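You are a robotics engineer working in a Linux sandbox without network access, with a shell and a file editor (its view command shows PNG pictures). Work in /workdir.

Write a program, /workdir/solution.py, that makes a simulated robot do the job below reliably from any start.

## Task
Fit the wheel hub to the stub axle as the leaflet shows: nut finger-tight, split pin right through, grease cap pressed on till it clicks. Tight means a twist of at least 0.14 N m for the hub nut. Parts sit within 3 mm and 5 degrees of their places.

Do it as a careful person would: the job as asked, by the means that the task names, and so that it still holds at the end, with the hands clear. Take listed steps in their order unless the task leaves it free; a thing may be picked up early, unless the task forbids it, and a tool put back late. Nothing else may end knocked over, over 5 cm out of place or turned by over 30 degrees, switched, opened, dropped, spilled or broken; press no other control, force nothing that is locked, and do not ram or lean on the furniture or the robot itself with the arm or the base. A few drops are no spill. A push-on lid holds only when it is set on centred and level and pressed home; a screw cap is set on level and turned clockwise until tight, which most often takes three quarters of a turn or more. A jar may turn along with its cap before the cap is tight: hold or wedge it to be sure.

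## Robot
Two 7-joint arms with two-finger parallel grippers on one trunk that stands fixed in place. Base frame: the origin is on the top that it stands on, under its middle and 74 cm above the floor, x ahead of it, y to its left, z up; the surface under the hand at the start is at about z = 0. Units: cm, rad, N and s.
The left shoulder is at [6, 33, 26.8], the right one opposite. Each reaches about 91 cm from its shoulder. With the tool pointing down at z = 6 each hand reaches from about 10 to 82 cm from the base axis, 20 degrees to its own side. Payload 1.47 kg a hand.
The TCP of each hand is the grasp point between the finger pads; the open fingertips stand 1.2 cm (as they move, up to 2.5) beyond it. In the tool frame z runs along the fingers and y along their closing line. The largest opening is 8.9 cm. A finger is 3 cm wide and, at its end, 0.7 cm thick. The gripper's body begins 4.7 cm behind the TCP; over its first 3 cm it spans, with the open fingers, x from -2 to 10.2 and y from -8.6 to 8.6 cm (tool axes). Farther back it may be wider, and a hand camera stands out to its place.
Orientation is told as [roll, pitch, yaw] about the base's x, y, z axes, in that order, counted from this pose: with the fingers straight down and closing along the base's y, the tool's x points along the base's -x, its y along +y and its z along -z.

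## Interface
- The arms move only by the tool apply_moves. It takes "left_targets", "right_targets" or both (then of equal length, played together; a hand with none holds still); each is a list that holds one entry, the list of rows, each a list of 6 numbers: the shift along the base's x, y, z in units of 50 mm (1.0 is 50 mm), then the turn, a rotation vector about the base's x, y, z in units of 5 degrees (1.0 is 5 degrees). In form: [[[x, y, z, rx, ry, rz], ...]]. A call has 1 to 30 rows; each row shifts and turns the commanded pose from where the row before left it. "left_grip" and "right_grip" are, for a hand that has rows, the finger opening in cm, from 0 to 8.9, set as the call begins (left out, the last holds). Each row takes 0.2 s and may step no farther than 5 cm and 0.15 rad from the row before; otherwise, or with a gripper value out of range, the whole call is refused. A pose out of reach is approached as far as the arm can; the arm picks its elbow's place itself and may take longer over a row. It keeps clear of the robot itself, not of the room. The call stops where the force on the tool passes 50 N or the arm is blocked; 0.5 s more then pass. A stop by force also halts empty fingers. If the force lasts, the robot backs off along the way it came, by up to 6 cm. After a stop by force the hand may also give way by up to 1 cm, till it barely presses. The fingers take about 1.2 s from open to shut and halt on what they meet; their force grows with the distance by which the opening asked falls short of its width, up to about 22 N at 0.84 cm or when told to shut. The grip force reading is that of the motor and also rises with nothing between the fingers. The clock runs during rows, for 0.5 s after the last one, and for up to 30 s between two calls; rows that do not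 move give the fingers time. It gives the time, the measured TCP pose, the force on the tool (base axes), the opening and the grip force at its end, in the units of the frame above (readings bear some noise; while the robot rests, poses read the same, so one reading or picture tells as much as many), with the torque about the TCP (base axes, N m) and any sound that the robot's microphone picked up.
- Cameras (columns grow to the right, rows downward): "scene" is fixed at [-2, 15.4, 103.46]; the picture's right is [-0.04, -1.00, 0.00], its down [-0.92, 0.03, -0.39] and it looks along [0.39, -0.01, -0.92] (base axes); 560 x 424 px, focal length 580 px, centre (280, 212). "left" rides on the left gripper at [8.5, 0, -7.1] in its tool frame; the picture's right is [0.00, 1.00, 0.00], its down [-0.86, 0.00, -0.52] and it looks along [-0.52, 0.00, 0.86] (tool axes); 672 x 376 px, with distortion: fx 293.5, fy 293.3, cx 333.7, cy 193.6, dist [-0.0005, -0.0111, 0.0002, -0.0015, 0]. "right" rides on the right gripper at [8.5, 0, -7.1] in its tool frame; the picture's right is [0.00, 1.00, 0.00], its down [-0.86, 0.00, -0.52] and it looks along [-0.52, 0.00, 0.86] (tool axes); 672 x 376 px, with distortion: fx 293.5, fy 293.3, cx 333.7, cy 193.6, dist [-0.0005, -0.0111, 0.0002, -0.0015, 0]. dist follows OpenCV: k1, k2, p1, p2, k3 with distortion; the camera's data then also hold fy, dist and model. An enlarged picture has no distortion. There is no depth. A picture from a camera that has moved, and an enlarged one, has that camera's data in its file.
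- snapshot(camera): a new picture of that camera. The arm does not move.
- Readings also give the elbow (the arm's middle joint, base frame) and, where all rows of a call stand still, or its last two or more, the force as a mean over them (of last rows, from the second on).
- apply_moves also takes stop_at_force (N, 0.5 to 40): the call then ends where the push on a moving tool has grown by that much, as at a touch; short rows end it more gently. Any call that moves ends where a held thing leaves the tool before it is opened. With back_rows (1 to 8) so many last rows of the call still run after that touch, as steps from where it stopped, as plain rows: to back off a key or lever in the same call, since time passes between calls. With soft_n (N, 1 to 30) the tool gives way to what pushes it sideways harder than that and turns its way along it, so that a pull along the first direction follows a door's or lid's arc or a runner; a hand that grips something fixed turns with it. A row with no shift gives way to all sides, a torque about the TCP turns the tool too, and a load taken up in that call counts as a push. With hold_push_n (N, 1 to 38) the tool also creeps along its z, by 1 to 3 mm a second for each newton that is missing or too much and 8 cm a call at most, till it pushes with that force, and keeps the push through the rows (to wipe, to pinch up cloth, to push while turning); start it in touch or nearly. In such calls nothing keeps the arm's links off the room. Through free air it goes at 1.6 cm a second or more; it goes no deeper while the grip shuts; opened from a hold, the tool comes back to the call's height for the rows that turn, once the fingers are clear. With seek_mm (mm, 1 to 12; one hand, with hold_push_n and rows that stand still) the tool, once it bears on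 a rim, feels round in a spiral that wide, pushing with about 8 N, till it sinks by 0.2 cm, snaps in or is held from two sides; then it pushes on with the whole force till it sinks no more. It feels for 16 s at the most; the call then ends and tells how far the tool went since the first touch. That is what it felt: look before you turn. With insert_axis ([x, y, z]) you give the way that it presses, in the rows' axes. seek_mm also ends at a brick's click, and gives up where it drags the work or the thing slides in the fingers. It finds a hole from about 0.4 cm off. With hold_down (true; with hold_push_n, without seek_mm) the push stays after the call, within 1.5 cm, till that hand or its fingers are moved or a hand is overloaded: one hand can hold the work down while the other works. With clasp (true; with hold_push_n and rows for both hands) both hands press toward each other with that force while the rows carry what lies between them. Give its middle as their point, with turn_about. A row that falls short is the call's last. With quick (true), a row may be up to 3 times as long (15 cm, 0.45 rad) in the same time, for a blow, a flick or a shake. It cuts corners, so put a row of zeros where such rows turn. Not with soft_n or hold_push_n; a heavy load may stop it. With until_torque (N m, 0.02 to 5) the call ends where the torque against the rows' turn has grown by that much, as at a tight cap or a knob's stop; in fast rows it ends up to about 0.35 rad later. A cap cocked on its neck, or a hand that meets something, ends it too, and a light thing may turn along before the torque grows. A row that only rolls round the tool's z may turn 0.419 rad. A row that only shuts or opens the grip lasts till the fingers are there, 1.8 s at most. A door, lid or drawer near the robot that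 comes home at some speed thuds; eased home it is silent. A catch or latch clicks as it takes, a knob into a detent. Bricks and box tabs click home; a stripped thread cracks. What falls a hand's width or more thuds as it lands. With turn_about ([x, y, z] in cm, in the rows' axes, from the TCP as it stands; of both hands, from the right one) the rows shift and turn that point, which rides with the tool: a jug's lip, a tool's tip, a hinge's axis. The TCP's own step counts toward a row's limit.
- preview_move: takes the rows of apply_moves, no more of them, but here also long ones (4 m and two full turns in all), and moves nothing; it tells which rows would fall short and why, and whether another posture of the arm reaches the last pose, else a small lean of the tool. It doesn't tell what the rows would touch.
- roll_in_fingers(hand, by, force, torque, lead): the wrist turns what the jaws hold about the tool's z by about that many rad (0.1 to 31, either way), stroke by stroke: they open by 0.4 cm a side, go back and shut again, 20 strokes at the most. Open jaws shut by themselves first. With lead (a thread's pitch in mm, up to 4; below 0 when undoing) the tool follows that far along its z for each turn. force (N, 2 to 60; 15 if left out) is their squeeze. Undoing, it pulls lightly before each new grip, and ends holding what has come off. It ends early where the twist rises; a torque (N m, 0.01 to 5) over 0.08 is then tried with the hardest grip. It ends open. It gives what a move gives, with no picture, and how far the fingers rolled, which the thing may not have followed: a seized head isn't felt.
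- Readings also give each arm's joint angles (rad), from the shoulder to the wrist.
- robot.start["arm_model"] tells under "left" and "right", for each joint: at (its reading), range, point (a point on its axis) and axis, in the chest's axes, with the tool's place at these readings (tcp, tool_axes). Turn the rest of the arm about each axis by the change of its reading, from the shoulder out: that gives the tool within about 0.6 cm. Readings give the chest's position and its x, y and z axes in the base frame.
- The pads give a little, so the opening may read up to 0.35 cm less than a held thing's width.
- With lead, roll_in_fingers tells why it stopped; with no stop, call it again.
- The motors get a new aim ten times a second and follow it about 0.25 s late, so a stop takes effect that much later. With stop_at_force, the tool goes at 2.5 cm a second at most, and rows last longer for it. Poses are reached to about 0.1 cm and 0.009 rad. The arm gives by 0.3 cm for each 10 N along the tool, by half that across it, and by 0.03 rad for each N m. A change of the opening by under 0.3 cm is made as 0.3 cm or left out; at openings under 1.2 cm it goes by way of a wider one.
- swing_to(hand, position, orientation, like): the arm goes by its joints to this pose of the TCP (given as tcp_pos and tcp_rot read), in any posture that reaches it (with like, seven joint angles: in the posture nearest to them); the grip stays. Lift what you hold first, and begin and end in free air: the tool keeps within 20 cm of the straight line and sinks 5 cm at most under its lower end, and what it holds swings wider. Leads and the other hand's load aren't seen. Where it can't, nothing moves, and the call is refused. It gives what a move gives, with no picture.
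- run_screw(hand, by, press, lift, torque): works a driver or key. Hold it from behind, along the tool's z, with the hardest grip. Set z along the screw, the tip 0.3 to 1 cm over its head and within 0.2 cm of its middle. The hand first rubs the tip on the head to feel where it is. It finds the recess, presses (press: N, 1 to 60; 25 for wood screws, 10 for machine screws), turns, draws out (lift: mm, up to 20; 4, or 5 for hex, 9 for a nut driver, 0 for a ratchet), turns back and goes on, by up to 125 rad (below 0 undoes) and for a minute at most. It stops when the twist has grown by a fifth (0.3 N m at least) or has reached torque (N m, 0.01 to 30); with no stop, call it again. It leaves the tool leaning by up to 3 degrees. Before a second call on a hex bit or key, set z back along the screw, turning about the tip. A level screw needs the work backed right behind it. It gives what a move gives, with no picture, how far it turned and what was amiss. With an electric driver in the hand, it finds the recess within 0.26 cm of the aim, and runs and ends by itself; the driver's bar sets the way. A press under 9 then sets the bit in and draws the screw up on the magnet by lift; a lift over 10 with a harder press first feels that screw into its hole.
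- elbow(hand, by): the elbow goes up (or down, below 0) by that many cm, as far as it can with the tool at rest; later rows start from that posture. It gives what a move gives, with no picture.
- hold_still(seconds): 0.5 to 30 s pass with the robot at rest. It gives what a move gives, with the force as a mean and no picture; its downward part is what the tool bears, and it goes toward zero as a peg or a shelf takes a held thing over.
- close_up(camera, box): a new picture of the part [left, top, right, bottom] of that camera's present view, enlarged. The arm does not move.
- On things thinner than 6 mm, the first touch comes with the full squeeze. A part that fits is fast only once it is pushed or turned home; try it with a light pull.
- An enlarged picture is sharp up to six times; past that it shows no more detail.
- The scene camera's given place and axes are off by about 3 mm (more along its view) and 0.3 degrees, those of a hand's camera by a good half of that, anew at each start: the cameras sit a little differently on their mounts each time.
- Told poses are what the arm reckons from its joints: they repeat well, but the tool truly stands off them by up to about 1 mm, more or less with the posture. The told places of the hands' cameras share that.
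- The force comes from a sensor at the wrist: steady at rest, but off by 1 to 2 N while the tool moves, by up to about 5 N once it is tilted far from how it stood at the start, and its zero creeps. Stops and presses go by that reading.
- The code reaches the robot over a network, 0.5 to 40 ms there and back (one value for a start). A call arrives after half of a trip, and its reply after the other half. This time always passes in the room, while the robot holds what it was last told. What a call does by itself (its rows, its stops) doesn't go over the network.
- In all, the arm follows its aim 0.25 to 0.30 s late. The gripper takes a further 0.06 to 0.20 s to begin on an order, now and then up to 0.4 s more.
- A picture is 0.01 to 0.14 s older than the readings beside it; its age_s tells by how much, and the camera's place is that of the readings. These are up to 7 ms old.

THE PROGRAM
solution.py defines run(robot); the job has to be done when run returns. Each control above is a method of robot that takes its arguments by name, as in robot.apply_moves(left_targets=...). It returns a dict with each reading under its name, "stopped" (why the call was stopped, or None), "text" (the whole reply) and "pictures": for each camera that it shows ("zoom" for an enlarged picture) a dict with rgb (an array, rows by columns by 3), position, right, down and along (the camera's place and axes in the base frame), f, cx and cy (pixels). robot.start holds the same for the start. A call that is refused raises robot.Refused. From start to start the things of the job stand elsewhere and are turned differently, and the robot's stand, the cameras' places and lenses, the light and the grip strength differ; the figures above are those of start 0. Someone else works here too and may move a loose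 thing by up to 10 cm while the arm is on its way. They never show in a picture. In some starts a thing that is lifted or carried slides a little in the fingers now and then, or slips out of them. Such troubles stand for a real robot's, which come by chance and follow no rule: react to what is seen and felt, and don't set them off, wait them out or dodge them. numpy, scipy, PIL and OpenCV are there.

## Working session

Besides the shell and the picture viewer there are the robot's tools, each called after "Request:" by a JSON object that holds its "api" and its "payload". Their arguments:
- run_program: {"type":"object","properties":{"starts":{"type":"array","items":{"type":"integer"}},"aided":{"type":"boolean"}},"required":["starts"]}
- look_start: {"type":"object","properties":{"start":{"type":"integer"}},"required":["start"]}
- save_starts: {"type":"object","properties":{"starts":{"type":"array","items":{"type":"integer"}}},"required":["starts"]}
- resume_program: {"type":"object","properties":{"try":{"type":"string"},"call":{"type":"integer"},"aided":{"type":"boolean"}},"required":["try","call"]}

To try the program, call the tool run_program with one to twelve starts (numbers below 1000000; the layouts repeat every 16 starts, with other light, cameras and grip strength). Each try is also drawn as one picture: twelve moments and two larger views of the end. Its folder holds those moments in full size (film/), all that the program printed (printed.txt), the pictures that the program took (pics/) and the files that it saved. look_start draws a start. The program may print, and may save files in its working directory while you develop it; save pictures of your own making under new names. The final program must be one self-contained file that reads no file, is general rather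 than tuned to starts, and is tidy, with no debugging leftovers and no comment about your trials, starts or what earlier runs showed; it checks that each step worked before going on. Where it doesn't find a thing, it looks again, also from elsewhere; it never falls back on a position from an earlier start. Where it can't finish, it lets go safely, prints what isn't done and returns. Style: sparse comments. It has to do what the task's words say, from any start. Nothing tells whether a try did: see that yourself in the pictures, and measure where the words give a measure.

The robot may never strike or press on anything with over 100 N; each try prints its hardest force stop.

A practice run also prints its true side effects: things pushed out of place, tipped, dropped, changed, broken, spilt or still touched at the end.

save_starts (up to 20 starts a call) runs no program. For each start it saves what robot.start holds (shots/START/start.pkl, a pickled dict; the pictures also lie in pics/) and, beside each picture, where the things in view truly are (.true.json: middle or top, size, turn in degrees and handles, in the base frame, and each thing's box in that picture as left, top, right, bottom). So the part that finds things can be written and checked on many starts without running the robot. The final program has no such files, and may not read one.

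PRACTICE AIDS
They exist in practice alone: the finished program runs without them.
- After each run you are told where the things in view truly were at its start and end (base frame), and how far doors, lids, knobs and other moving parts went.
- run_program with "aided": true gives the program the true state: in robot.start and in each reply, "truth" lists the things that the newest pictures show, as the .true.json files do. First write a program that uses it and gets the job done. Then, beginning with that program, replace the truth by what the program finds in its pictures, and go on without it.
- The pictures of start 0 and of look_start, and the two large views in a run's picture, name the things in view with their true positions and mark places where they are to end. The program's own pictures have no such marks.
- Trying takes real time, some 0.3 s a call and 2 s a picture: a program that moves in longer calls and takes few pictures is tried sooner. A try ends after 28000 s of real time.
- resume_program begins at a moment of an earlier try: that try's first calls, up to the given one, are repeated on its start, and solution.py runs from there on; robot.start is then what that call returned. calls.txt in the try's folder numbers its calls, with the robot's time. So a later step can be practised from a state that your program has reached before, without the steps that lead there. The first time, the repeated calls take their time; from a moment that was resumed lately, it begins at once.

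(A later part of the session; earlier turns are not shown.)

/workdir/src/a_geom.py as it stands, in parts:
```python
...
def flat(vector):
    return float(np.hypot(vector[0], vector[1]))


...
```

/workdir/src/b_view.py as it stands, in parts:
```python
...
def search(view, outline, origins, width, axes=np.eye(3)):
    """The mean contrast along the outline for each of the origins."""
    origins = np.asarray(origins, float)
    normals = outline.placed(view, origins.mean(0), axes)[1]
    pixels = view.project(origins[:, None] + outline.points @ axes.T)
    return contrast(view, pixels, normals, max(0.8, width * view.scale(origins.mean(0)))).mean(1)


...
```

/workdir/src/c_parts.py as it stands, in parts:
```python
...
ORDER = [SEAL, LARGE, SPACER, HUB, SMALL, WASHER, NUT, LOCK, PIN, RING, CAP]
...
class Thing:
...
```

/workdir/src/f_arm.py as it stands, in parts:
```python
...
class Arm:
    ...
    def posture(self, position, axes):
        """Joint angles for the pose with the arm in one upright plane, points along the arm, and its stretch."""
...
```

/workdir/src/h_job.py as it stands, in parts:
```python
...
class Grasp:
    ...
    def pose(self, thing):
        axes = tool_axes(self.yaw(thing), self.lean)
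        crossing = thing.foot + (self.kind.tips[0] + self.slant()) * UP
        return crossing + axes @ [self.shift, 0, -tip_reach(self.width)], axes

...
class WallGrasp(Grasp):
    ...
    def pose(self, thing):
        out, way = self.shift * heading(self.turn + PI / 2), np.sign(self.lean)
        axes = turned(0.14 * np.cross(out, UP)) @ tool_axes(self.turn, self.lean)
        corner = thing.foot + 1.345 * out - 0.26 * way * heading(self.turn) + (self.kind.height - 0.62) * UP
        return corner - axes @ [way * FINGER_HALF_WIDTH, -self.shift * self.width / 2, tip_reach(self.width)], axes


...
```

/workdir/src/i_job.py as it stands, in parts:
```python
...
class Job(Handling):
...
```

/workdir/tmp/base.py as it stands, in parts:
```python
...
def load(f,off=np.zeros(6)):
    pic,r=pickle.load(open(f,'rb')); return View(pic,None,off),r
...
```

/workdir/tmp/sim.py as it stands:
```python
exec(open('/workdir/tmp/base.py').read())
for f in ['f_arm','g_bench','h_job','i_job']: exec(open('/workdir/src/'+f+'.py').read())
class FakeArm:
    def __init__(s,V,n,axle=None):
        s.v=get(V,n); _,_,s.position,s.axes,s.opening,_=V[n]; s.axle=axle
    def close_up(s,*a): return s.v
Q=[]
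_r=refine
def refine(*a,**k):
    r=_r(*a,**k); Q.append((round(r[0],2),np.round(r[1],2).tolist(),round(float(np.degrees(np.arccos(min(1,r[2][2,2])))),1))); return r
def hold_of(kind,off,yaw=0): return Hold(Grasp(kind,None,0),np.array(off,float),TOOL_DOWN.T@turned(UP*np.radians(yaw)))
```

```bash
cd /workdir && dev/lg 043_start59 255 430 260| grep -v note; echo;  dev/lg 043_start59 660 720 260| grep -v note; echo; dev/lg 043_start52 455 520 260| grep -v note
```

```text
 256.2 lower foot [0.03 -0.09 6.59] p[36.94 -15.84 9.87] F[-0.5 0. 0.9] Mz0.01 o3.44 g27.7
 259.4 axle_in -> [36.79 -15.58 0.02] from [36.79 -15.57 0.02]
 259.4 on_axle -> <bearing spacer [36.81 -15.6 6.56] -0.0 q0.69> True #177 A0.43[36.86 -15.68 7.04]t8 B0.69[36.81 -15.6 6.56]t0 TRUE [36.7,-15.5,7.6] z[6.5,8.8] yaw -108.0 tilt 0
 259.4 fit ======== bearing spacer #177
 259.4 state wheel hub #177
 259.4 plan_grasp -> <left turn 180 lean 0 shift 0> 
 264.8 approach -> <wheel hub [32.18 -4.03 0.07] 20.3 q0.66> <left turn 180 lean 0 shift 0> #181 TRUE [32.1,-4.1,2.7] z[0.0,5.4] yaw -68.0 tilt 0
 273.9 pick -> <hold [0.01 -0. 5.64] pitch -0.1 yaw 179.8> p[32.15 -4.03 12.71] F[-0.1 -0.4 -8.9] Mz0.01 o5.2 g27.4
 279.9 measure_hold -> <hold [0.04 -0.01 5.97] pitch -0.3 yaw -179.9> #191 A0.24[36.98 -15.72 13.85]t0 B0.67[36.82 -15.58 13.53]t0 o5.2 g27.8 was [0.01 -0. 5.64] TRUE [36.7,-15.5,16.2] z[13.4,18.9] yaw -132.0 tilt 0
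 289.0 #196 [36.81,-15.59,11.14] F [0.4,-0.9,-7.3] ['st 1: touch']
 290.0 lower foot [-0.02 -0.03 5.14] p[36.81 -15.59 11.14] F[0.4 -0.9 -7.3] Mz0.0 o5.2 g27.4
 292.8 axle_in -> [36.8 -15.6 0.02] from [36.79 -15.57 0.02]
 292.8 on_axle -> <wheel hub [36.81 -15.61 5.13] 48.0 q0.68> True #199 A0.72[36.86 -15.64 5.23]t0 B0.68[36.81 -15.61 5.13]t0 TRUE [36.7,-15.5,7.8] z[5.1,10.5] yaw -133.0 tilt 0
 292.8 fit ======== wheel hub #199
 292.8 state small bearing #199
 292.8 plan_grasp -> <left turn 125 lean 0 shift 0.8> 
 298.6 approach -> <small bearing [16.5 18.79 0.04] 0.0 q0.98> <left turn 125 lean 0 shift 0.8> #203 TRUE [16.5,18.8,0.7] z[0.0,1.4] yaw 46.0 tilt 0
 299.5 #205 [14.7,17.94,8.39] F [-0.3,-0.6,0.3] ['st 2: the arm was blocked']
 305.4 #206 [15.97,19.0,13.01] F [-0.4,-0.1,0.7] ['st 3: the arm was blocked (forearm on something outside)']
 308.0 TROUBLE in pick : the hand could not get at the small bearing p[15.97 19. 13.01] F[-0.4 -0.1 0.7] Mz0.02 o5.16 g0.1
 309.8 put_back #207
 309.8 #208 [15.62,18.81,14.03] F [-0.4,-0.3,0.3] ['st 2: the arm was blocked (forearm on something outside)']
 311.5 #209 [15.52,18.85,17.0] F [-0.4,-0.2,0.4] ['st 3: the arm was blocked (forearm on something outside)']
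 314.9 get_free p[15.57 18.84 16.95] F[-0.3 -0.5 0.4] Mz0.02 o5.16 g0.1[0.96 -1.24 0.01 3.03 0.01 1.34 0.07]
 318.8 look_round #216 missing []
 318.8 plan_grasp -> <left turn 160 lean 0 shift 0.8> 
 323.5 approach -> <small bearing [16.5 18.84 -0.03] -0.0 q0.94> <left turn 160 lean 0 shift 0.8> #220 TRUE [16.5,18.8,0.7] z[0.0,1.4] yaw 46.0 tilt 0
 323.5 #221 [17.29,18.46,9.48] F [-0.6,-0.2,0.7] ["left OOR: row 1 (row 1: the arm would meet the robot's body; short by 0.6 cm and 0.0 rad)"]
 324.4 TROUBLE in pick : the hand could not get at the small bearing p[17.29 18.46 9.48] F[-0.6 -0.2 0.7] Mz0.01 o5.16 g0.0
 326.2 put_back #222
 326.2 plan_grasp -> <left turn 90 lean 0 shift 0.8> 
 331.1 approach -> <small bearing [16.51 18.71 0.13] -0.0 q0.85> <left turn 90 lean 0 shift 0.8> #226 TRUE [16.5,18.8,0.7] z[0.0,1.4] yaw 46.0 tilt 0
 332.0 #228 [16.02,17.63,9.05] F [-1.9,-1.2,0.9] ['st 2: the arm was blocked (forearm on something outside)']
 334.5 #229 [15.93,17.45,9.6] F [-0.6,0.0,0.3] ['st 2: the arm was blocked (forearm on something outside)']
 337.0 TROUBLE in pick : the hand could not get at the small bearing p[15.93 17.45 9.6] F[-0.6 0. 0.3] Mz0.01 o5.16 g0.0
 338.7 put_back #230
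 338.7 #231 [15.86,17.34,9.66] F [-1.1,-0.5,0.5] ['st 2: the arm was blocked (forearm on something outside)']
 340.2 #232 [15.75,17.61,10.11] F [-0.4,-0.5,1.0] ['st 2: the arm was blocked (forearm on something outside)']
 342.1 refused swing_to it found no way there; nothing moved
 342.1 get_free p[15.75 17.61 10.11] F[-0.4 -0.5 1.] Mz0.01 o5.16 g0.0[1.62 -1.34 -0.87 3.11 -0.84 1.33 0.01]
 342.1 #234 [15.72,17.76,10.73] F [0.7,-1.3,0.7] ['st 2: the arm was blocked (forearm on something outside)']
 343.8 #235 [15.7,17.86,11.84] F [0.4,-0.3,0.6] ['st 2: the arm was blocked (forearm on something outside)']
 347.4 get_free p[15.72 17.91 11.84] F[-0.8 -0.2 0.4] Mz0.01 o5.16 g0.0[0.98 -1.15 0.01 3.15 0.02 1.12 -0.6]
 347.4 TROUBLE in travel : the left arm was held up on its way p[15.72 17.91 11.84] F[-0.8 -0.2 0.4] Mz0.01 o5.16 g0.0
 353.4 look_round #241 missing []
 353.4 plan_grasp -> <left turn 250 lean 0 shift -0.8> 
 366.8 approach -> <small bearing [16.54 18.89 0.12] -0.0 q0.97> <left turn 250 lean 0 shift -0.8> #247 TRUE [16.5,18.8,0.7] z[0.0,1.4] yaw 46.0 tilt 0
 366.8 #248 [16.14,18.04,9.72] F [-0.7,-0.1,0.1] ["left OOR: row 1 (row 1: the arm would meet the robot's body; short by 0.8 cm and 0.0 rad)"]
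 367.7 TROUBLE in pick : the hand could not get at the small bearing p[16.14 18.04 9.72] F[-0.7 -0.1 0.1] Mz0.02 o5.16 g0.1
 369.5 put_back #249
 369.5 plan_grasp -> <left turn 0 lean 0 shift -0.8> 
 380.7 approach -> <small bearing [16.43 18.81 0.14] -0.0 q0.86> <left turn 0 lean 0 shift -0.8> #255 TRUE [16.5,18.8,0.7] z[0.0,1.4] yaw 46.0 tilt 0
 388.7 #260 [17.3,19.14,9.19] F [-0.2,-0.2,0.3] ['st 5: the arm was blocked (forearm on something outside)']
 390.7 TROUBLE in pick : the small bearing could not be lifted p[17.3 19.14 9.19] F[-0.2 -0.2 0.3] Mz0.02 o4.08 g27.3
 392.5 #262 [17.21,19.03,9.99] F [-0.6,-0.7,0.2] ['st 1: the arm was blocked (forearm on something outside)']
 395.1 #263 [17.19,19.02,10.0] F [-0.7,-0.5,0.1] ['st 2: the arm was blocked (forearm on something outside)']
 395.9 #264 swing_to [17.1,18.97,9.98] F [-0.5,-0.3,0.0] ['stopped: the arm was blocked (forearm on something outside)']
 396.7 get_free p[17.1 18.97 9.98] F[-0.5 -0.3 0.] Mz0.01 o4.08 g27.4[1.62 -1.45 -0.94 3.1 -0.94 1.46 -1.53]
 396.7 #265 [17.2,18.88,9.94] F [-0.8,-0.2,-0.1] ['st 1: the arm was blocked (forearm on something outside)']
 397.6 #266 [17.16,19.01,10.1] F [-0.6,-0.3,-0.1] ['st 2: the arm was blocked (forearm on something outside)']
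 399.8 get_free p[17.11 19.04 10.08] F[-0.7 -0.3 -0.3] Mz0.02 o4.08 g27.5[1.15 -1.11 -0.38 3.16 -0.38 1.09 -1.98]
 399.8 TROUBLE in travel : the left arm was held up on its way p[17.11 19.04 10.08] F[-0.7 -0.3 -0.3] Mz0.02 o4.08 g27.5
 399.8 #268 [17.18,19.0,3.05] F [-0.6,-0.8,0.9] ['st 26: touch']
 406.8 #270 [16.88,18.85,7.46] F [-0.2,-1.1,-1.7] ['st 3: the arm was blocked (forearm on something outside)']
 410.1 put_back #270
 410.1 #271 [16.97,18.92,9.53] F [-0.7,-0.3,0.7] ['st 3: the arm was blocked (forearm on something outside)']
 411.1 #272 [17.05,18.97,10.1] F [-0.6,-0.4,0.7] ['st 2: the arm was blocked (forearm on something outside)']
 413.3 get_free p[17.03 18.99 10.11] F[-0.8 -0.3 0.6] Mz0.01 o5.24 g0.0[1.2 -1.13 -0.43 3.16 -0.44 1.11 -1.93]
 419.3 look_round #280 missing []
 419.3 plan_grasp -> <right turn 255 lean 0 shift 0> 

 660.1 lower foot [0.09 0.07 11.03] p[36.84 -15.48 13.62] F[-0.3 -0.4 0.3] Mz-0.01 o3.28 g27.6
 662.7 axle_in -> [36.78 -15.54 -0.01] from [36.76 -15.55 -0.01]
 662.7 on_axle -> <nut lock [36.79 -15.55 11.] 15.8 q0.60> True #433 A0.41[36.93 -15.46 11.33]t17 B0.60[36.79 -15.55 11.]t0 TRUE [36.8,-15.6,11.9] z[11.0,12.7] yaw -45.0 tilt 0
 662.7 fit ======== nut lock #433
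 662.7 state split pin #433
 662.7 plan_grasp -> <right turn 0 lean 0 shift 1.25> 
 669.2 approach -> <split pin [61.57 -39.86 1.3] 154.9 q0.78> <right turn 0 lean 0 shift 1.25> #438 TRUE [60.1,-39.2,1.5] z[1.3,1.6] yaw -25.0 tilt 0
 674.0 #442 [62.81,-40.44,3.82] F [0.1,-0.4,0.3] ['st 11: touch']
 680.2 pick -> <hold [-1.31 0. 2.51] pitch 0.1 yaw 0.0> p[62.71 -40.46 10.85] F[0. -0.2 -0.1] Mz0.01 o0.96 g27.9
 685.6 measure_hold -> <hold [-1.33 0. 2.51] pitch 0.1 yaw 1.3> #450 A0.66[40.72 -19.39 13.47]t0 B0.68[39.32 -17.94 11.44]t9 o0.96 g27.8 was [-1.31 0. 2.51] TRUE [39.6,-18.3,13.6] z[13.5,13.8] yaw -44.0 tilt 0
 687.4 axle_in -> [36.76 -15.61 -0.01] from [36.76 -15.55 -0.01]
 698.3 insert_pin p[38.81 -17.65 18.99] F[-0.6 -0.3 0.1] Mz0.01 o1.92 g0.1
 700.7 axle_in -> [36.76 -15.56 -0.01] from [36.76 -15.55 -0.01]
 700.7 pin_in_hole -> <split pin [37.97 -16.69 12.04] 135.2 q0.61> 0.20 #462A0.45[37.95 -16.72 12.04]t0 B0.61[37.97 -16.69 12.04]t15TRUE [36.8,-15.6,12.2] z[12.0,12.5] yaw -45.0 tilt 15
 708.9 TROUBLE in slide_pin : the fingers missed the split pin p[38.84 -17.6 21.58] F[-0.1 -0.5 -0.3] Mz0.01 o2.2 g0.1
 710.7 put_back #468
 712.8 axle_in -> [36.77 -15.56 -0.01] from [36.76 -15.55 -0.01]
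 712.8 pin_in_hole 0.50 #471A0.18[38.05 -17.03 12.04]t0 B0.16[37.85 -16.71 12.04]t16TRUE [36.9,-15.7,12.3] z[11.8,12.7] yaw -53.0 tilt 13
 718.2 look_round #477 missing ['split pin']

 456.5 lower foot [0.03 0.03 11.03] p[36.84 -15.46 13.6] F[-0.2 -0.1 0.1] Mz0.0 o3.28 g27.8
 459.1 axle_in -> [36.8 -15.5 -0.02] from [36.81 -15.51 -0.02]
 459.1 on_axle -> <nut lock [36.82 -15.5 11.] 15.5 q0.58> True #305 A0.31[36.88 -15.46 11.16]t15 B0.58[36.82 -15.5 11.]t0 TRUE [36.8,-15.6,11.9] z[11.0,12.7] yaw -165.0 tilt 0
 459.1 fit ======== nut lock #305
 459.1 state split pin #305
 459.1 plan_grasp -> <right turn 0 lean 0 shift 1.25> 
 464.7 approach -> <split pin [63.26 -37.89 1.3] 128.9 q0.83> <right turn 0 lean 0 shift 1.25> #309 TRUE [62.2,-36.7,1.5] z[1.3,1.6] yaw -52.0 tilt 0
 468.8 #312 [64.06,-38.86,3.76] F [0.4,0.0,-0.4] ['st 11: touch']
 475.0 pick -> <hold [-1.24 -0. 2.53] pitch -0.1 yaw -0.3> p[64.03 -38.84 10.78] F[-0.1 0. -0.8] Mz0.0 o0.96 g28.4
 479.8 measure_hold -> <hold [-1.34 -0.01 2.53] pitch -0.1 yaw 0.5> #319 A0.63[40.69 -19.33 13.42]t0 B0.59[41.34 -20. 14.19]t3 o0.96 g28.5 was [-1.24 -0. 2.53] TRUE [39.5,-18.3,13.6] z[13.4,13.8] yaw -45.0 tilt 0
 480.7 axle_in -> [36.78 -15.5 -0.02] from [36.81 -15.51 -0.02]
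 491.7 insert_pin p[38.73 -17.57 19.02] F[0. 0. -0.4] Mz0.01 o1.93 g0.0
 494.1 axle_in -> [36.79 -15.52 -0.02] from [36.81 -15.51 -0.02]
 494.1 pin_in_hole -> <split pin [37.92 -16.61 12.03] 135.1 q0.63> 0.13 #330A0.47[37.95 -16.61 12.03]t0 B0.63[37.92 -16.61 12.03]t15TRUE [36.8,-15.5,12.2] z[12.0,12.5] yaw -45.0 tilt 15
 502.3 TROUBLE in slide_pin : the fingers missed the split pin p[38.84 -17.5 21.6] F[-0.1 0.2 -0.7] Mz-0.01 o2.2 g0.1
 504.1 put_back #336
 506.2 axle_in -> [36.78 -15.49 -0.02] from [36.81 -15.51 -0.02]
 506.2 pin_in_hole 0.13 #339A0.04[37.81 -16.47 12.03]t0 B0.09[35.67 -14.36 12.03]t15TRUE [36.8,-15.6,12.2] z[12.0,12.5] yaw -37.0 tilt 15
 512.0 look_round #345 missing ['split pin']
 518.0 look_round #349 missing ['split pin']
```

View /workdir/runs/043_start59/film.png

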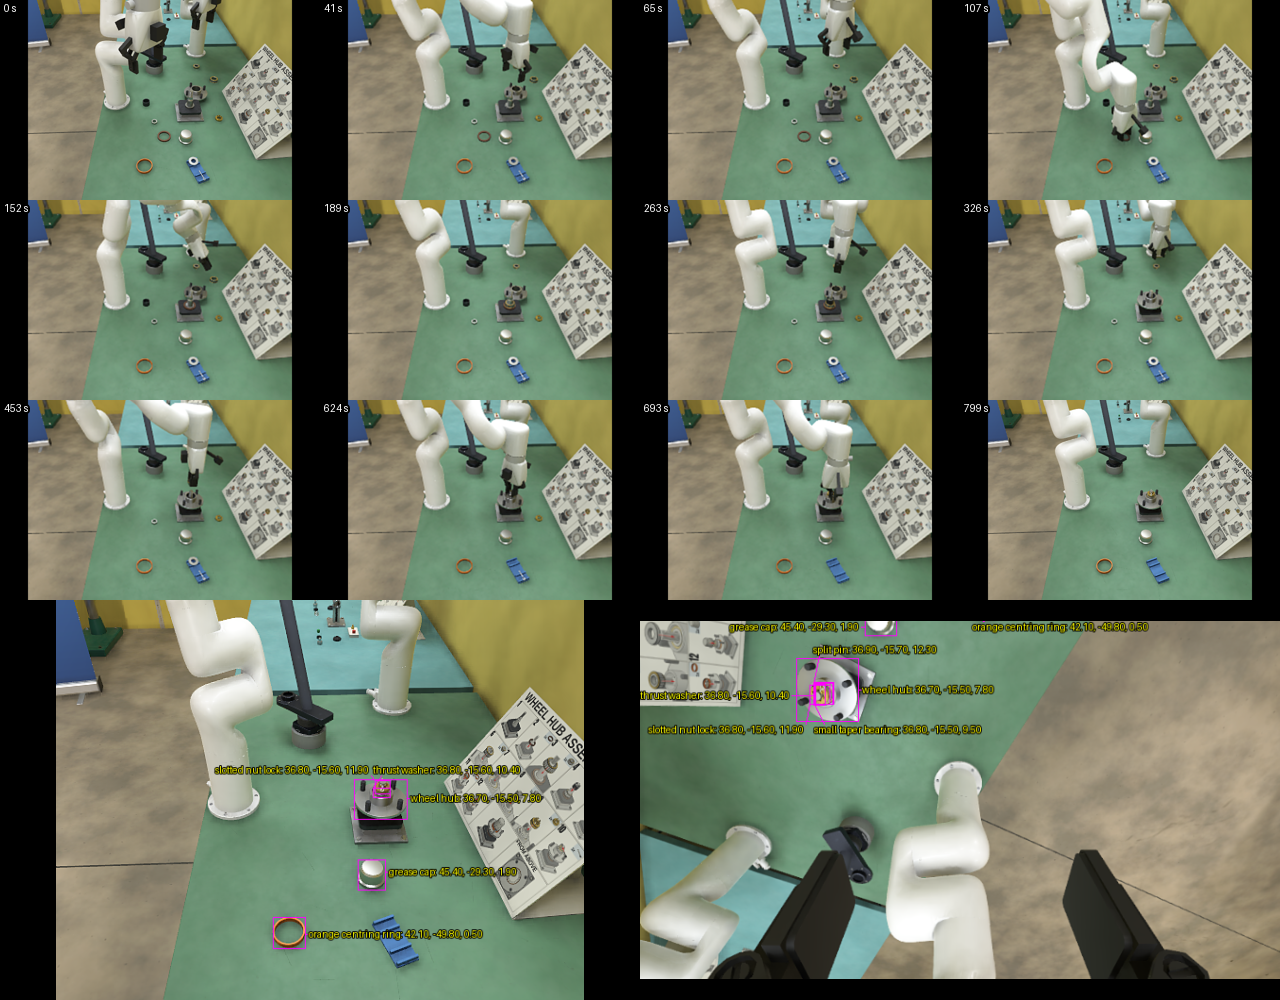

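```bash
cd /workdir && cat tmp/plan.py; python3 - <<'E'
import pickle
s=pickle.load(open('/workdir/shots/0/start.pkl','rb'))
for j in s['arm_model']['right']['joints'] if 'joints' in s['arm_model']['right'] else s['arm_model']['right']: print(j)
E
```

```text
exec(open('/workdir/tmp/sim.py').read())
class R: start=pickle.load(open('/workdir/shots/0/start.pkl','rb'))
AX={0:(33.93,12.71,45),1:(33.34,-19.05,135),2:(34.98,-27.02,90),3:(25,23,90),5:(33.98,19.79,45),9:(35,-27,90),10:(29.71,-15.56,135),12:(35,-27,90)}
for k in(4,6,7,8,11): AX[k]=(36.75,-15.55,135)
for s in (29,30,31):
    S=pickle.load(open(f'/workdir/runs/024_start{s}/survey.pkl','rb')); AX[s-16]=(*S['axle'][:2],np.degrees(S['hole']))
def job_of(L):
    T=ALL[L]; j=Job(R); j.axle=np.array([*AX[L][:2],0.]); j.hole=np.radians(AX[L][2])
    m=at_height(T['leaflet']['centre'],0); f=np.radians(T['leaflet']['yaw']-90); out=heading(j.hole+PI/2)
    j.room+=[leaflet_solid(m,f),Solid(out[None],np.array([m@out-12]))]
    j.stack=[upright(j.axle,[6.0]*4,1.2,yaw=j.hole),upright(j.axle,[4.6,5.0]*2,4.3,yaw=j.hole),column(j.axle,1.4,9.0),column(j.axle,0.9,AXLE_TOP)]
    r=T.get('ribbed parts rest') or dict(centre=(np.array(T['split pin']['centre'])+T['thrust washer']['centre'])/2,yaw=T['split pin']['yaw']); j.rest=[upright(at_height(r['centre'],0),[4.8,2.2]*2,RIB_TOP,yaw=np.radians(r['yaw']))]
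    for k in ORDER:
        t=T.get(NAMES[k]) or dict(centre=2*np.array(r['centre'])-T['thrust washer']['centre'],yaw=r['yaw'],foot_top_z=[1.3]); y=np.radians(t['yaw'])+PI*(k is PIN); j.loose[k]=Thing(k,at_height(t['centre'],t['foot_top_z'][0])-(k is PIN)*EYE_TO_MIDDLE*heading(y),y)
    for a in j.arms: a.readings=dict(a.readings); a.readings[a.side+'_tcp_pos']=a.home
    j.arm=min(j.arms,key=lambda a:flat(j.axle+10*out-a.base)); j.arm.axle=j.axle; j.arm.readings[j.arm.side+'_tcp_pos']=j.axle+19*UP
    return j
if __name__=='__main__':
  for L in range(16):
    j=job_of(L); o=f'L{L} {j.arm.side[0]} {np.round(AX[L])}'
    for k in ORDER:
        th=j.loose[k]; t0=time.time()
        try:
            g=j.plan_grasp(th,[]); p,ax=g.pose(th); gap=g.arm.clearance(p,ax,hand_points([g.opening,g.width]),j.obstacles(g.arm,th)[:-1]); q=g.arm.posture(p,ax)[0]
            if k in(LARGE,PIN) or g.lean or g.arm is not j.arm or gap<0.5 or time.time()-t0>1.5: o+=f' | {SHORT[k]} {g.arm.side[0]}{"W" if g.by_wall else ""} l{g.lean} gap{gap:.1f} q6 {q[5]:.1f}'+(f' {time.time()-t0:.0f}s' if time.time()-t0>1.5 else '')
            if g.by_wall:
                h=Hold(g,ax.T@(th.foot-p),ax.T@turned(UP*g.yaw(th))); keep=j.arm; j.arm=g.arm
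                o+=f' awk{min(j.awkwardness(*h.tool_pose(j.axle+13.8*UP,y)) for y in np.arange(0,6.2,PI/12)):.1f}'; j.arm=keep
        except Trouble as e: o+=f' | {SHORT[k]} NONE'
        del j.loose[k]; j.stack.append(solid_of(Thing(k,j.axle+k.seat*UP)))
    print(o)
at
range
point
axis
slides
tcp
tool_axes
```

```bash
cd /workdir && python3 - <<'E'
import pickle,numpy as np
np.set_printoptions(precision=2,suppress=True)
s=pickle.load(open('/workdir/shots/0/start.pkl','rb'))
print(np.array(s['arm_model']['right']['range']))
E
cat > tmp/q4.py <<'E'
exec(open('/workdir/tmp/plan.py').read().split("if __name__")[0])
import re
j=Job(R); arms={a.side:a for a in j.arms}
for d in sorted(glob.glob('/workdir/runs/03[3-7]_*')+glob.glob('/workdir/runs/043_*')):
    if not glob.glob(d+'/log.txt'): continue
    L=open(d+'/log.txt').read().split('\n')
    for i,l in enumerate(L):
        m=re.search(r'approach -> <(.*?) \[(.*?)\] (\S+) q\S+ <(\w+)( WALL)? turn (\S+) lean (\S+) shift (\S+?)>',l)
        if not m: continue
        k=next(k for k in ORDER if k.name==m.group(1)); th=Thing(k,np.array(m.group(2).split(),float),np.radians(float(m.group(3))))
        g=(WallGrasp if m.group(5) else Grasp)(k,arms[m.group(4)],np.radians(float(m.group(6))),float(m.group(7)),float(m.group(8)))
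        p,ax=g.pose(th); q=[g.arm.posture(p-h*ax[:,2],ax) for h in (0,3.5,7)]
        q4=max(x[0][3] for x in q)
        if q4>2.85:
            nxt=[x for x in L[i+1:i+8] if 'pick' in x][:1]; odd=[x for x in L[i+1:i+5] if 'blocked' in x or 'out of reach' in x]
            print(d[-11:],SHORT[k],m.group(4),'lean',g.lean,f'r {flat(th.foot-g.arm.base):.1f} q2 {min(x[0][1] for x in q):.2f} q4 {q4:.2f} stretch {min(x[2] for x in q):.1f}','OK' if nxt and 'TROUBLE' not in nxt[0] else 'FAIL',odd[0][-70:] if odd else '')
E
python3 tmp/q4.py
```

```text
[[-3.05  3.05]
 [-2.02  2.06]
 [-3.05  3.05]
 [-0.05  3.16]
 [-3.05  3.05]
 [-1.66  3.11]
 [-3.05  3.05]]
033_start36 spacer right lean 0.0 r 24.9 q2 -0.59 q4 3.02 stretch 17.4 FAIL 
033_start37 spacer left lean 0.0 r 20.6 q2 -0.85 q4 3.17 stretch 13.1 FAIL 
037_start33 seal right lean 0.1 r 15.1 q2 -1.00 q4 3.26 stretch 10.5 FAIL 2: the arm would meet the robot's body; short by 0.5 cm and 0.0 rad)"]
037_start33 seal right lean 0.1 r 15.1 q2 -1.00 q4 3.26 stretch 10.5 OK 
037_start33 spacer right lean 0.0 r 22.5 q2 -0.75 q4 3.12 stretch 14.6 OK 
037_start33 small right lean 0.2 r 14.3 q2 -0.94 q4 3.24 stretch 11.2 OK 
037_start33 ring right lean 0.0 r 27.0 q2 -0.47 q4 2.96 stretch 19.4 OK 
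037_start33 ring right lean 0.0 r 27.0 q2 -0.47 q4 2.96 stretch 19.4 OK 
037_start33 ring right lean 0.0 r 27.1 q2 -0.47 q4 2.95 stretch 19.5 OK 
037_start33 ring right lean 0.0 r 27.4 q2 -0.45 q4 2.94 stretch 19.8 OK 
037_start35 seal left lean 0.3 r 11.8 q2 -0.90 q4 3.25 stretch 10.8 OK 
037_start35 spacer left lean 0.0 r 26.7 q2 -0.50 q4 2.97 stretch 19.1 OK 
037_start35 hub left lean 0.0 r 23.5 q2 -0.75 q4 3.06 stretch 16.3 OK 
037_start35 nut left lean 0.1 r 15.9 q2 -0.99 q4 3.25 stretch 10.7 OK 
037_start35 cap left lean 0.0 r 24.2 q2 -0.66 q4 3.05 stretch 16.7 OK 
037_start36 seal right lean 0.0 r 19.6 q2 -0.91 q4 3.21 stretch 12.0 OK 
037_start36 spacer right lean 0.0 r 24.9 q2 -0.59 q4 3.02 stretch 17.4 OK 
037_start36 cap right lean 0.0 r 28.0 q2 -0.47 q4 2.92 stretch 20.5 OK 
037_start37 seal left lean 0.0 r 25.1 q2 -0.56 q4 3.02 stretch 17.5 FAIL 
037_start37 seal left lean 0.0 r 27.5 q2 -0.45 q4 2.94 stretch 19.9 OK 
037_start39 seal right lean 0.0 r 25.4 q2 -0.55 q4 3.01 stretch 17.8 OK 
037_start39 large right lean 0.65 r 11.8 q2 -0.28 q4 2.95 stretch 19.5 OK 
037_start39 spacer right lean 0.1 r 14.8 q2 -0.99 q4 3.25 stretch 10.8 OK 
037_start39 nut right lean 0.0 r 29.1 q2 -0.39 q4 2.88 stretch 21.6 OK 
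037_start40 large right lean -0.65 r 23.3 q2 -0.59 q4 3.09 stretch 15.4 OK 
037_start40 spacer right lean 0.2 r 14.0 q2 -0.86 q4 3.20 stretch 12.2 OK 
037_start44 seal right lean 0.0 r 28.1 q2 -0.43 q4 2.92 stretch 20.5 OK 
037_start44 spacer right lean 0.0 r 20.3 q2 -0.87 q4 3.18 stretch 12.7 OK 
037_start44 small right lean 0.2 r 12.2 q2 -0.96 q4 3.25 stretch 10.7 OK 
037_start44 nut right lean 0.0 r 25.6 q2 -0.54 q4 3.00 stretch 18.0 OK 
037_start44 ring right lean 0.4 r 15.9 q2 -0.86 q4 3.22 stretch 11.5 FAIL 1: the arm would meet the robot's body; short by 0.5 cm and 0.0 rad)"]
037_start44 ring right lean 0.3 r 15.9 q2 -0.93 q4 3.24 stretch 11.0 OK 
037_start45 seal right lean 0.0 r 20.7 q2 -0.82 q4 3.17 stretch 13.1 OK 
037_start45 large right lean -0.65 r 19.5 q2 -0.43 q4 3.03 stretch 17.1 OK 
037_start46 seal left lean 0.1 r 17.0 q2 -0.95 q4 3.24 stretch 11.2 FAIL 
037_start46 seal left lean 0.0 r 22.7 q2 -0.70 q4 3.10 stretch 15.1 OK 
037_start46 small left lean 0.0 r 23.9 q2 -0.64 q4 3.06 stretch 16.3 OK 
037_start46 washer left lean 0.0 r 25.2 q2 -0.60 q4 3.01 stretch 17.7 OK 
037_start46 nut left lean 0.0 r 20.8 q2 -0.83 q4 3.17 stretch 13.2 OK 
037_start46 pin left lean 0.0 r 27.3 q2 -0.48 q4 2.93 stretch 20.3 OK 
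037_start47 seal right lean 0.0 r 21.8 q2 -0.75 q4 3.13 stretch 14.2 OK 
037_start47 spacer left lean 0.0 r 19.6 q2 -0.92 q4 3.21 stretch 12.1 FAIL 4, 7 at its end (1 is at the shoulder); short by 0.6 cm and 0.0 rad)']
037_start47 spacer left lean 0.0 r 19.6 q2 -0.89 q4 3.19 stretch 12.5 OK 
043_start48 seal left lean 0.0 r 24.3 q2 -0.60 q4 3.05 stretch 16.8 OK 
043_start48 nut left lean 0.0 r 27.8 q2 -0.44 q4 2.93 stretch 20.2 OK 
043_start48 lock left lean 0.0 r 24.1 q2 -0.62 q4 3.05 stretch 16.6 OK 
043_start50 large right lean -0.65 r 16.8 q2 -0.20 q4 2.87 stretch 21.9 OK 
043_start50 spacer right lean 0.0 r 25.0 q2 -0.59 q4 3.02 stretch 17.4 OK 
043_start51 seal left lean 0.3 r 11.8 q2 -0.81 q4 3.21 stretch 12.0 OK 
043_start51 spacer left lean 0.0 r 26.7 q2 -0.50 q4 2.97 stretch 19.1 OK 
043_start51 hub left lean 0.0 r 23.5 q2 -0.75 q4 3.06 stretch 16.3 OK 
043_start51 nut left lean 0.3 r 15.9 q2 -0.58 q4 3.06 stretch 16.2 OK 
043_start52 seal right lean 0.0 r 19.6 q2 -0.91 q4 3.21 stretch 12.0 FAIL 
043_start52 seal right lean 0.0 r 19.5 q2 -0.91 q4 3.21 stretch 11.9 OK 
043_start52 spacer right lean 0.0 r 25.0 q2 -0.59 q4 3.02 stretch 17.4 OK 
043_start53 seal left lean 0.0 r 25.0 q2 -0.57 q4 3.02 stretch 17.4 OK 
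043_start53 spacer left lean 0.0 r 20.6 q2 -0.85 q4 3.17 stretch 13.0 OK 
043_start53 washer left lean 0.0 r 25.7 q2 -0.58 q4 3.00 stretch 18.2 OK 
043_start53 lock left lean 0.0 r 17.8 q2 -1.02 q4 3.26 stretch 10.6 OK 
043_start53 cap left lean 0.0 r 26.7 q2 -0.53 q4 2.96 stretch 19.2 OK 
043_start54 spacer right lean 0.0 r 23.5 q2 -0.67 q4 3.07 stretch 15.9 OK 
043_start54 lock right lean 0.0 r 29.9 q2 -0.35 q4 2.86 stretch 22.3 OK 
043_start55 seal right lean 0.0 r 25.6 q2 -0.54 q4 3.00 stretch 18.0 OK 
043_start55 large right lean 0.65 r 11.9 q2 -0.20 q4 2.89 stretch 21.5 OK 
043_start56 large right lean -0.65 r 23.3 q2 -0.23 q4 2.86 stretch 22.2 OK 
043_start57 spacer right lean 0.0 r 28.7 q2 -0.41 q4 2.90 stretch 21.2 OK 
043_start57 hub right lean 0.0 r 25.9 q2 -0.62 q4 2.98 stretch 18.6 OK 
043_start57 washer right lean 0.0 r 27.1 q2 -0.51 q4 2.95 stretch 19.6 OK 
043_start57 nut right lean 0.3 r 13.1 q2 -0.70 q4 3.14 stretch 13.9 OK 
043_start58 large right lean -0.65 r 16.0 q2 -0.21 q4 2.89 stretch 21.5 OK 
043_start58 spacer right lean 0.0 r 22.5 q2 -0.73 q4 3.11 stretch 14.9 OK 
043_start58 lock right lean 0.0 r 17.4 q2 -1.02 q4 3.26 stretch 10.6 OK 
043_start59 small left lean 0.0 r 17.7 q2 -1.01 q4 3.25 stretch 10.9 FAIL -0.3, -0.6, 0.3] ['stopped in row 2 (left hand): the arm was blocked']
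043_start59 small left lean 0.0 r 17.6 q2 -1.02 q4 3.25 stretch 10.7 FAIL 1: the arm would meet the robot's body; short by 0.6 cm and 0.0 rad)"]
043_start59 small left lean 0.0 r 17.7 q2 -1.02 q4 3.25 stretch 10.8 FAIL ow 2 (left hand): the arm was blocked (forearm on something outside)']
043_start59 small left lean 0.0 r 17.6 q2 -1.05 q4 3.26 stretch 10.5 FAIL 1: the arm would meet the robot's body; short by 0.8 cm and 0.0 rad)"]
043_start59 small left lean 0.0 r 17.6 q2 -1.05 q4 3.26 stretch 10.5 FAIL ow 5 (left hand): the arm was blocked (forearm on something outside)']
043_start59 nut right lean 0.0 r 23.5 q2 -0.66 q4 3.07 stretch 15.9 FAIL 
043_start59 nut right lean 0.0 r 23.4 q2 -0.66 q4 3.08 stretch 15.8 OK 
```

```bash
cd /workdir && for s in 51 52 55 58 59; do echo "== $s"; dev/lg 043_start$s 0 3000 230 | grep -B4 -A7 "TROUBLE.*slipped" | grep -v "note\|axle_in\|put_back\|====\|state"; done
```

```text
== 51
 243.2 #171 [14.3,24.86,2.21] F [0.1,-0.5,0.6] ['st 14: touch']
 250.2 pick -> <hold [0.94 -0. 2.69] pitch -17.1 yaw 0.1> p[15.97 23.36 9.5] F[0. -0.4 0.] Mz0.0 o4.07 g2.6
 255.6 measure_hold -> <hold [0.95 0. 2.69] pitch -17.2 yaw 0.1> #179 A0.67[24.95 23. 13.74]t0 B0.66[24.97 22.99 13.76]t0 o4.07 g2.9 was [0.94 -0. 2.69] TRUE [24.9,23.0,14.1] z[13.7,14.5] yaw -61.0 tilt 0
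 257.2 #182 [24.9,23.05,14.1] F [-0.1,-0.1,-0.4] ['st 9: the held thing left the tool']
 259.3 TROUBLE in lower : a part slipped out of the fingers p[24.9 23.05 14.1] F[-0.1 -0.1 -0.4] Mz0.01 o3.96 g0.0
 264.0 on_axle -> <grease seal [25.03 22.99 4.25] -0.0 q0.67> True #186 A0.69[25.03 22.99 4.3]t1 B0.77[25.03 22.99 4.35]t2 TRUE [25.0,23.0,4.6] z[4.2,4.9] yaw -39.0 tilt 0
 264.0 plan_grasp -> <left WALL turn 150 lean -0.65 shift 1> 
 269.8 approach -> <large bearing [37.44 47.81 0.02] -0.0 q0.84> <left WALL turn 150 lean -0.65 shift 1> #190 TRUE [37.4,47.8,0.8] z[0.0,1.5] yaw 4.0 tilt 0
--
 592.0 plan_grasp -> <left turn 0 lean 0 shift 1.25> 
 599.2 approach -> <split pin [18.29 -3.43 1.3] 61.3 q0.85> <left turn 0 lean 0 shift 1.25> #407 TRUE [19.0,-2.0,1.5] z[1.3,1.6] yaw -118.0 tilt 0
 604.0 #411 [17.6,-4.52,3.81] F [0.0,0.4,0.0] ['st 9: touch']
 608.2 #414 [17.55,-4.47,9.4] F [-0.1,1.0,-0.3] ['st 5: the held thing left the tool']
 609.5 TROUBLE in pick : a part slipped out of the fingers p[17.55 -4.47 9.4] F[-0.1 1. -0.3] Mz0.0 o0.0 g18.0
 623.5 look_round #425 missing ['split pin']
 630.8 look_round #432 missing ['split pin']
 636.4 look_round #436 missing ['split pin']
 643.0 look_round #442 missing ['split pin']
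 655.8 look_round #447 missing ['split pin']
== 52
 72.8 plan_grasp -> <right turn 220 lean 0 shift 0> 
 81.7 approach -> <grease seal [21.58 -21.11 0.09] -0.0 q0.86> <right turn 220 lean 0 shift 0> #59 TRUE [21.5,-21.1,0.4] z[0.0,0.7] yaw -90.0 tilt 0
 86.5 #62 [21.6,-21.1,1.87] F [-0.2,0.3,0.3] ['st 15: touch']
 90.8 #64 [21.57,-21.08,2.57] F [-0.4,-0.5,2.4] ['st 1: the held thing left the tool']
 92.0 TROUBLE in pick : a part slipped out of the fingers p[21.57 -21.08 2.57] F[-0.4 -0.5 2.4] Mz0.0 o4.12 g2.8
 100.9 look_round #72 missing []
 100.9 plan_grasp -> <right turn 185 lean 0 shift 0> 
 105.7 approach -> <grease seal [21.41 -21.03 0.08] 0.0 q0.85> <right turn 185 lean 0 shift 0> #76 TRUE [21.3,-21.0,0.4] z[0.0,0.7] yaw -89.0 tilt 0
 111.3 #80 [21.41,-20.98,1.88] F [-0.1,0.0,-0.1] ['st 15: touch']
 118.6 pick -> <hold [-0.05 0. 2.51] pitch 0.2 yaw 0.3> p[21.37 -20.94 9.45] F[0. 0.4 -0.7] Mz-0.01 o4.08 g2.5
== 55
 277.3 plan_grasp -> <left turn 90 lean 0 shift 0> 
 281.7 approach -> <wheel hub [27.96 3.2 0.1] 32.8 q0.77> <left turn 90 lean 0 shift 0> #200 TRUE [27.9,3.3,2.7] z[0.0,5.4] yaw 34.0 tilt 0
 291.4 pick -> <hold [-0.03 0. 5.65] pitch -0.2 yaw -89.9> p[27.9 3.18 12.67] F[0. 0. -8.9] Mz0.01 o5.2 g23.0
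 291.4 #207 [28.01,3.17,21.2] F [-0.1,0.0,0.0] ['heard: thud','st 4: the held thing left the tool']
 293.0 TROUBLE in travel : a part slipped out of the fingers p[28.01 3.17 21.2] F[-0.1 0. 0.] Mz0.0 o0.0 g8.9
 298.3 look_round #215 missing []
 298.3 plan_grasp -> <left turn 180 lean 0 shift 0> 
 305.1 approach -> <wheel hub [28.83 2.51 0.14] 35.4 q0.78> <left turn 180 lean 0 shift 0> #219 TRUE [28.7,2.5,2.7] z[0.0,5.4] yaw 34.0 tilt 0
 314.2 pick -> <hold [-0.01 0. 5.69] pitch -0.1 yaw -180.0> p[28.76 2.55 12.75] F[0.3 -0.2 -8.6] Mz0.0 o5.2 g22.9
 320.7 measure_hold -> <hold [0.05 -0.02 5.74] pitch -0.2 yaw 177.4> #229 A0.68[36.81 -15.55 13.73]t0 B0.68[36.79 -15.53 13.71]t0 o5.2 g23.2 was [-0.01 0. 5.69] TRUE [36.7,-15.4,16.4] z[13.7,19.1] yaw -46.0 tilt 0
--
 335.8 plan_grasp -> <left turn 105 lean 0 shift 0> 
 341.6 approach -> <small bearing [14.87 -3.32 0.09] -0.0 q0.92> <left turn 105 lean 0 shift 0> #244 TRUE [14.9,-3.3,0.7] z[0.0,1.4] yaw 116.0 tilt 0
 349.9 #250 [14.89,-3.3,8.56] F [0.2,-0.2,0.1] ['st 5: the held thing left the tool']
 351.1 TROUBLE in pick : a part slipped out of the fingers p[14.89 -3.3 8.56] F[0.2 -0.2 0.1] Mz0.0 o1.08 g1.4
 357.4 look_round #257 missing []
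 357.4 plan_grasp -> <left turn 140 lean 0 shift 0> 
 361.4 approach -> <small bearing [15.83 -3.35 0.14] -0.0 q0.86> <left turn 140 lean 0 shift 0> #260 TRUE [15.8,-3.3,0.7] z[0.0,1.4] yaw 117.0 tilt 0
 370.9 pick -> <hold [-0.09 0. 2.81] pitch 0.0 yaw 0.1> p[15.9 -3.38 10.] F[-0.1 -0.3 -0.4] Mz0.0 o4.04 g22.6
 375.4 measure_hold -> <hold [-0.02 -0. 2.82] pitch -0.2 yaw 0.1> #270 A0.90[36.88 -15.65 13.84]t0 B0.89[36.82 -15.59 13.76]t0 o4.04 g23.1 was [-0.09 0. 2.81] TRUE [36.8,-15.5,14.4] z[13.7,15.1] yaw 112.0 tilt 0
== 58
 401.9 plan_grasp -> <right turn 140 lean 0 shift 0.8> 
 409.7 approach -> <nut lock [23.37 -34.41 0.02] 35.3 q0.63> <right turn 140 lean 0 shift 0.8> #273 TRUE [23.4,-34.4,0.9] z[0.0,1.7] yaw 36.0 tilt 0
 418.9 pick -> <hold [-0.78 -0. 2.66] pitch 0.0 yaw -139.8> p[24.16 -34.39 9.66] F[0.4 -0.3 -0.7] Mz0.0 o3.27 g21.8
 420.3 #281 [30.46,-19.6,19.45] F [1.0,-0.1,-0.3] ['heard: thud','st 7: the held thing left the tool']
 422.1 TROUBLE in travel : a part slipped out of the fingers p[30.46 -19.6 19.45] F[1. -0.1 -0.3] Mz0.0 o0.0 g17.9
 427.8 on_axle False #286 A0.13[29.82 -15.49 11.25]t10 B0.12[29.74 -15.6 10.98]t0 TRUE [39.6,-22.8,0.9] z[0.0,1.7] yaw -84.0 tilt 180
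 430.1 look_round #290 missing ['nut lock']
 436.9 look_round #296 missing []
 436.9 plan_grasp -> <right turn 175 lean 0 shift 0.4> 
== 59
 85.0 plan_grasp -> <right turn 180 lean 0 shift 0> 
 96.6 approach -> <grease seal [38.01 -34.19 0.06] 0.0 q0.98> <right turn 180 lean 0 shift 0> #65 TRUE [38.0,-34.2,0.4] z[0.0,0.7] yaw -36.0 tilt 0
 101.0 #69 [37.96,-34.13,1.86] F [-0.4,-0.1,0.9] ['st 15: touch']
 105.3 #71 [37.97,-34.12,2.56] F [0.1,-0.1,0.8] ['st 1: the held thing left the tool']
 107.3 TROUBLE in pick : a part slipped out of the fingers p[37.97 -34.12 2.56] F[0.1 -0.1 0.8] Mz-0.01 o3.92 g2.8
 115.8 look_round #81 missing []
 115.8 plan_grasp -> <right turn 215 lean 0 shift 0> 
 120.5 approach -> <grease seal [37.98 -33.93 0.05] -0.0 q0.95> <right turn 215 lean 0 shift 0> #84 TRUE [38.0,-34.0,0.4] z[0.0,0.7] yaw -37.0 tilt 0
 124.2 #87 [38.05,-33.93,1.86] F [-0.1,0.1,0.6] ['st 16: touch']
 132.2 pick -> <hold [-0.07 -0. 2.5] pitch 0.2 yaw 0.0> p[37.97 -33.97 9.45] F[0. -0.2 0.] Mz0.0 o3.96 g2.9
--
 489.6 plan_grasp -> <right turn 180 lean 0 shift 0> 
 493.7 approach -> <hub nut [29.39 -31.02 0.06] 20.8 q0.97> <right turn 180 lean 0 shift 0> #328 TRUE [29.4,-31.0,0.5] z[0.0,1.0] yaw -9.0 tilt 0
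 501.5 #334 [29.41,-31.02,8.63] F [-0.1,-0.2,-0.3] ['st 5: the held thing left the tool']
 502.8 TROUBLE in pick : a part slipped out of the fingers p[29.41 -31.02 8.63] F[-0.1 -0.2 -0.3] Mz0.0 o0.0 g21.3
 509.3 look_round #341 missing []
 509.3 plan_grasp -> <right turn 120 lean 0 shift 0> 
 514.2 approach -> <hub nut [29.3 -30.48 0.05] 22.7 q0.91> <right turn 120 lean 0 shift 0> #345 TRUE [29.3,-30.4,0.5] z[0.0,1.0] yaw -7.0 tilt 0
 523.5 pick -> <hold [0. 0. 2.62] pitch 0.2 yaw -119.9> p[29.32 -30.43 9.66] F[0. -0.2 -0.3] Mz-0.01 o2.4 g27.6
 529.1 measure_hold -> <hold [0.01 0.01 2.65] pitch 0.0 yaw -119.7> #356 A0.87[36.76 -15.61 13.76]t0 B0.86[36.72 -15.62 13.72]t0 o2.4 g28.0 was [0. 0. 2.62] TRUE [36.7,-15.7,14.2] z[13.7,14.7] yaw 45.0 tilt 0
```

```bash
cd /workdir && for s in 48 49 50 51 52 53 54 55 56 57 58 59; do echo "== $s"; dev/lg 043_start$s 0 3000 170 | grep -B1 -A2 "press_down\|nudge\|retake" | grep -v "axle_in\|^--" | sed 's/A0.*TRUE/TRUE/'; dev/lg 043_start$s 0 3000 170 | grep "pin_in_hole\|heard"| sed 's/A0.*TRUE/TRUE/'; done
```

```text
== 48
 155.4 on_axle -> <large bearing [33.92 12.74 7.77] -1.0 q0.82 t15> False #114 TRUE [34.0,12.9,8.5] z[7.1,9.9] yaw 1
 165.1 press_down #118
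 166.7 on_axle -> <large bearing [33.93 12.78 5.01] 0.0 q0.64> True #120 TRUE [33.9,12.8,5.8] z[5.0,6.5] yaw 154.0 tilt
 468.7 pin_in_hole -> <split pin [32.93 11.66 12.04] 44.9 q0.67> 0.05 #323TRUE [34.0,12.7,12.2] z[12.0,12.5] yaw -13
== 49
== 50
== 51
 295.7 on_axle -> <large bearing [24.99 22.88 7.98] -1.2 q0.86 t16> False #212 TRUE [25.1,23.2,8.5] z[6.9,10.2] yaw -
 308.3 press_down #218
 309.9 on_axle -> <large bearing [25.02 22.99 5.] 0.0 q0.64> True #220 TRUE [25.0,23.0,5.8] z[5.0,6.5] yaw -67.0 tilt 
== 52
 168.3 on_axle -> <large bearing [36.8 -15.57 7.71] 0.7 q0.83 t14> False #118 TRUE [36.9,-15.7,8.5] z[6.9,10.1] yaw
 177.8 press_down #122
 179.2 on_axle -> <large bearing [36.82 -15.47 5.] -0.0 q0.68> True #124 TRUE [36.8,-15.5,5.8] z[5.0,6.5] yaw 145.0 ti
 494.1 pin_in_hole -> <split pin [37.92 -16.61 12.03] 135.1 q0.63> 0.13 #330TRUE [36.8,-15.5,12.2] z[12.0,12.5] ya
 506.2 pin_in_hole 0.13 #339TRUE [36.8,-15.6,12.2] z[12.0,12.5] yaw -37.0 tilt 15
== 53
 133.2 on_axle -> <large bearing [34.01 19.76 7.95] 1.6 q0.86 t14> False #98 TRUE [33.8,19.9,8.5] z[7.0,10.1] yaw 11
 145.3 press_down #103
 146.7 on_axle -> <large bearing [33.92 19.8 5.03] -0.0 q0.61> True #105 TRUE [33.9,19.8,5.8] z[5.0,6.5] yaw 117.0 tilt 
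 466.9 pin_in_hole -> <split pin [32.81 18.75 12.04] 45.0 q0.54> 0.10 #314TRUE [34.0,19.9,12.2] z[12.0,12.5] yaw -13
 523.7 #359 [34.04,19.78,15.96] F [-7.1,5.2,21.2] ['heard: snap']
== 54
 137.4 on_axle -> <large bearing [36.81 -15.5 7.84] -0.5 q0.82 t15> False #96 TRUE [36.6,-15.6,8.5] z[6.8,10.2] yaw
 150.1 press_down #102
 151.5 on_axle -> <large bearing [36.83 -15.54 5.08] 0.0 q0.61> True #104 TRUE [36.8,-15.6,5.8] z[5.0,6.5] yaw -122.0
 486.6 pin_in_hole -> <split pin [37.69 -16.56 12.1] 135.0 q0.61> -0.09 #330TRUE [36.6,-15.5,12.2] z[12.0,12.5] yaw 
 543.0 #375 [36.96,-15.48,16.05] F [-6.6,-4.2,21.0] ['heard: snap']
== 55
 135.8 on_axle -> <large bearing [36.82 -15.44 7.91] -0.7 q0.73 t13> False #98 TRUE [36.9,-15.4,8.5] z[7.1,10.0] ya
 147.3 press_down #102
 148.6 on_axle -> <large bearing [36.8 -15.54 5.02] 0.0 q0.59> True #104 TRUE [36.8,-15.6,5.8] z[5.0,6.5] yaw -122.0 
 291.4 #207 [28.01,3.17,21.2] F [-0.1,0.0,0.0] ['heard: thud','st 4: the held thing left the tool']
 626.1 pin_in_hole -> <split pin [37.88 -16.52 12.05] 135.0 q0.61> 0.05 #434TRUE [36.7,-15.5,12.2] z[12.0,12.5] ya
 690.0 #481 [36.86,-15.49,15.97] F [-8.5,-3.3,19.9] ['heard: snap']
== 56
 530.2 pin_in_hole -> <split pin [37.85 -16.58 12.07] 134.9 q0.56> 0.04 #355TRUE [36.7,-15.5,12.2] z[12.0,12.5] ya
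 587.2 #400 [36.91,-15.41,16.0] F [-5.6,-4.2,18.6] ['heard: snap']
== 57
 138.4 on_axle -> <large bearing [35. -27.06 7.72] -0.0 q0.79 t15> False #99 TRUE [35.0,-27.2,8.5] z[7.1,9.9] yaw 91
 149.3 press_down #105
 150.7 on_axle -> <large bearing [34.97 -27.04 4.97] 0.0 q0.65> True #107 TRUE [35.0,-27.0,5.8] z[5.0,6.5] yaw 89.0 ti
 455.5 pin_in_hole -> <split pin [34.99 -28.44 11.99] 89.8 q0.62> -0.04 #311TRUE [35.0,-26.8,12.2] z[12.0,12.5] ya
 519.8 #357 [35.1,-26.97,15.95] F [-7.9,-0.7,20.8] ['heard: snap']
== 58
 143.0 on_axle -> <large bearing [29.7 -15.57 7.78] 0.9 q0.81 t15> False #104 TRUE [29.8,-15.7,8.5] z[7.0,10.1] yaw -
 153.9 press_down #110
 155.3 on_axle -> <large bearing [29.69 -15.57 5.] -0.0 q0.65> True #112 TRUE [29.7,-15.6,5.8] z[5.0,6.5] yaw -164.0
 420.3 #281 [30.46,-19.6,19.45] F [1.0,-0.1,-0.3] ['heard: thud','st 7: the held thing left the tool']
== 59
 700.7 pin_in_hole -> <split pin [37.97 -16.69 12.04] 135.2 q0.61> 0.20 #462TRUE [36.8,-15.6,12.2] z[12.0,12.5] ya
 712.8 pin_in_hole 0.50 #471TRUE [36.9,-15.7,12.3] z[11.8,12.7] yaw -53.0 tilt 13
```

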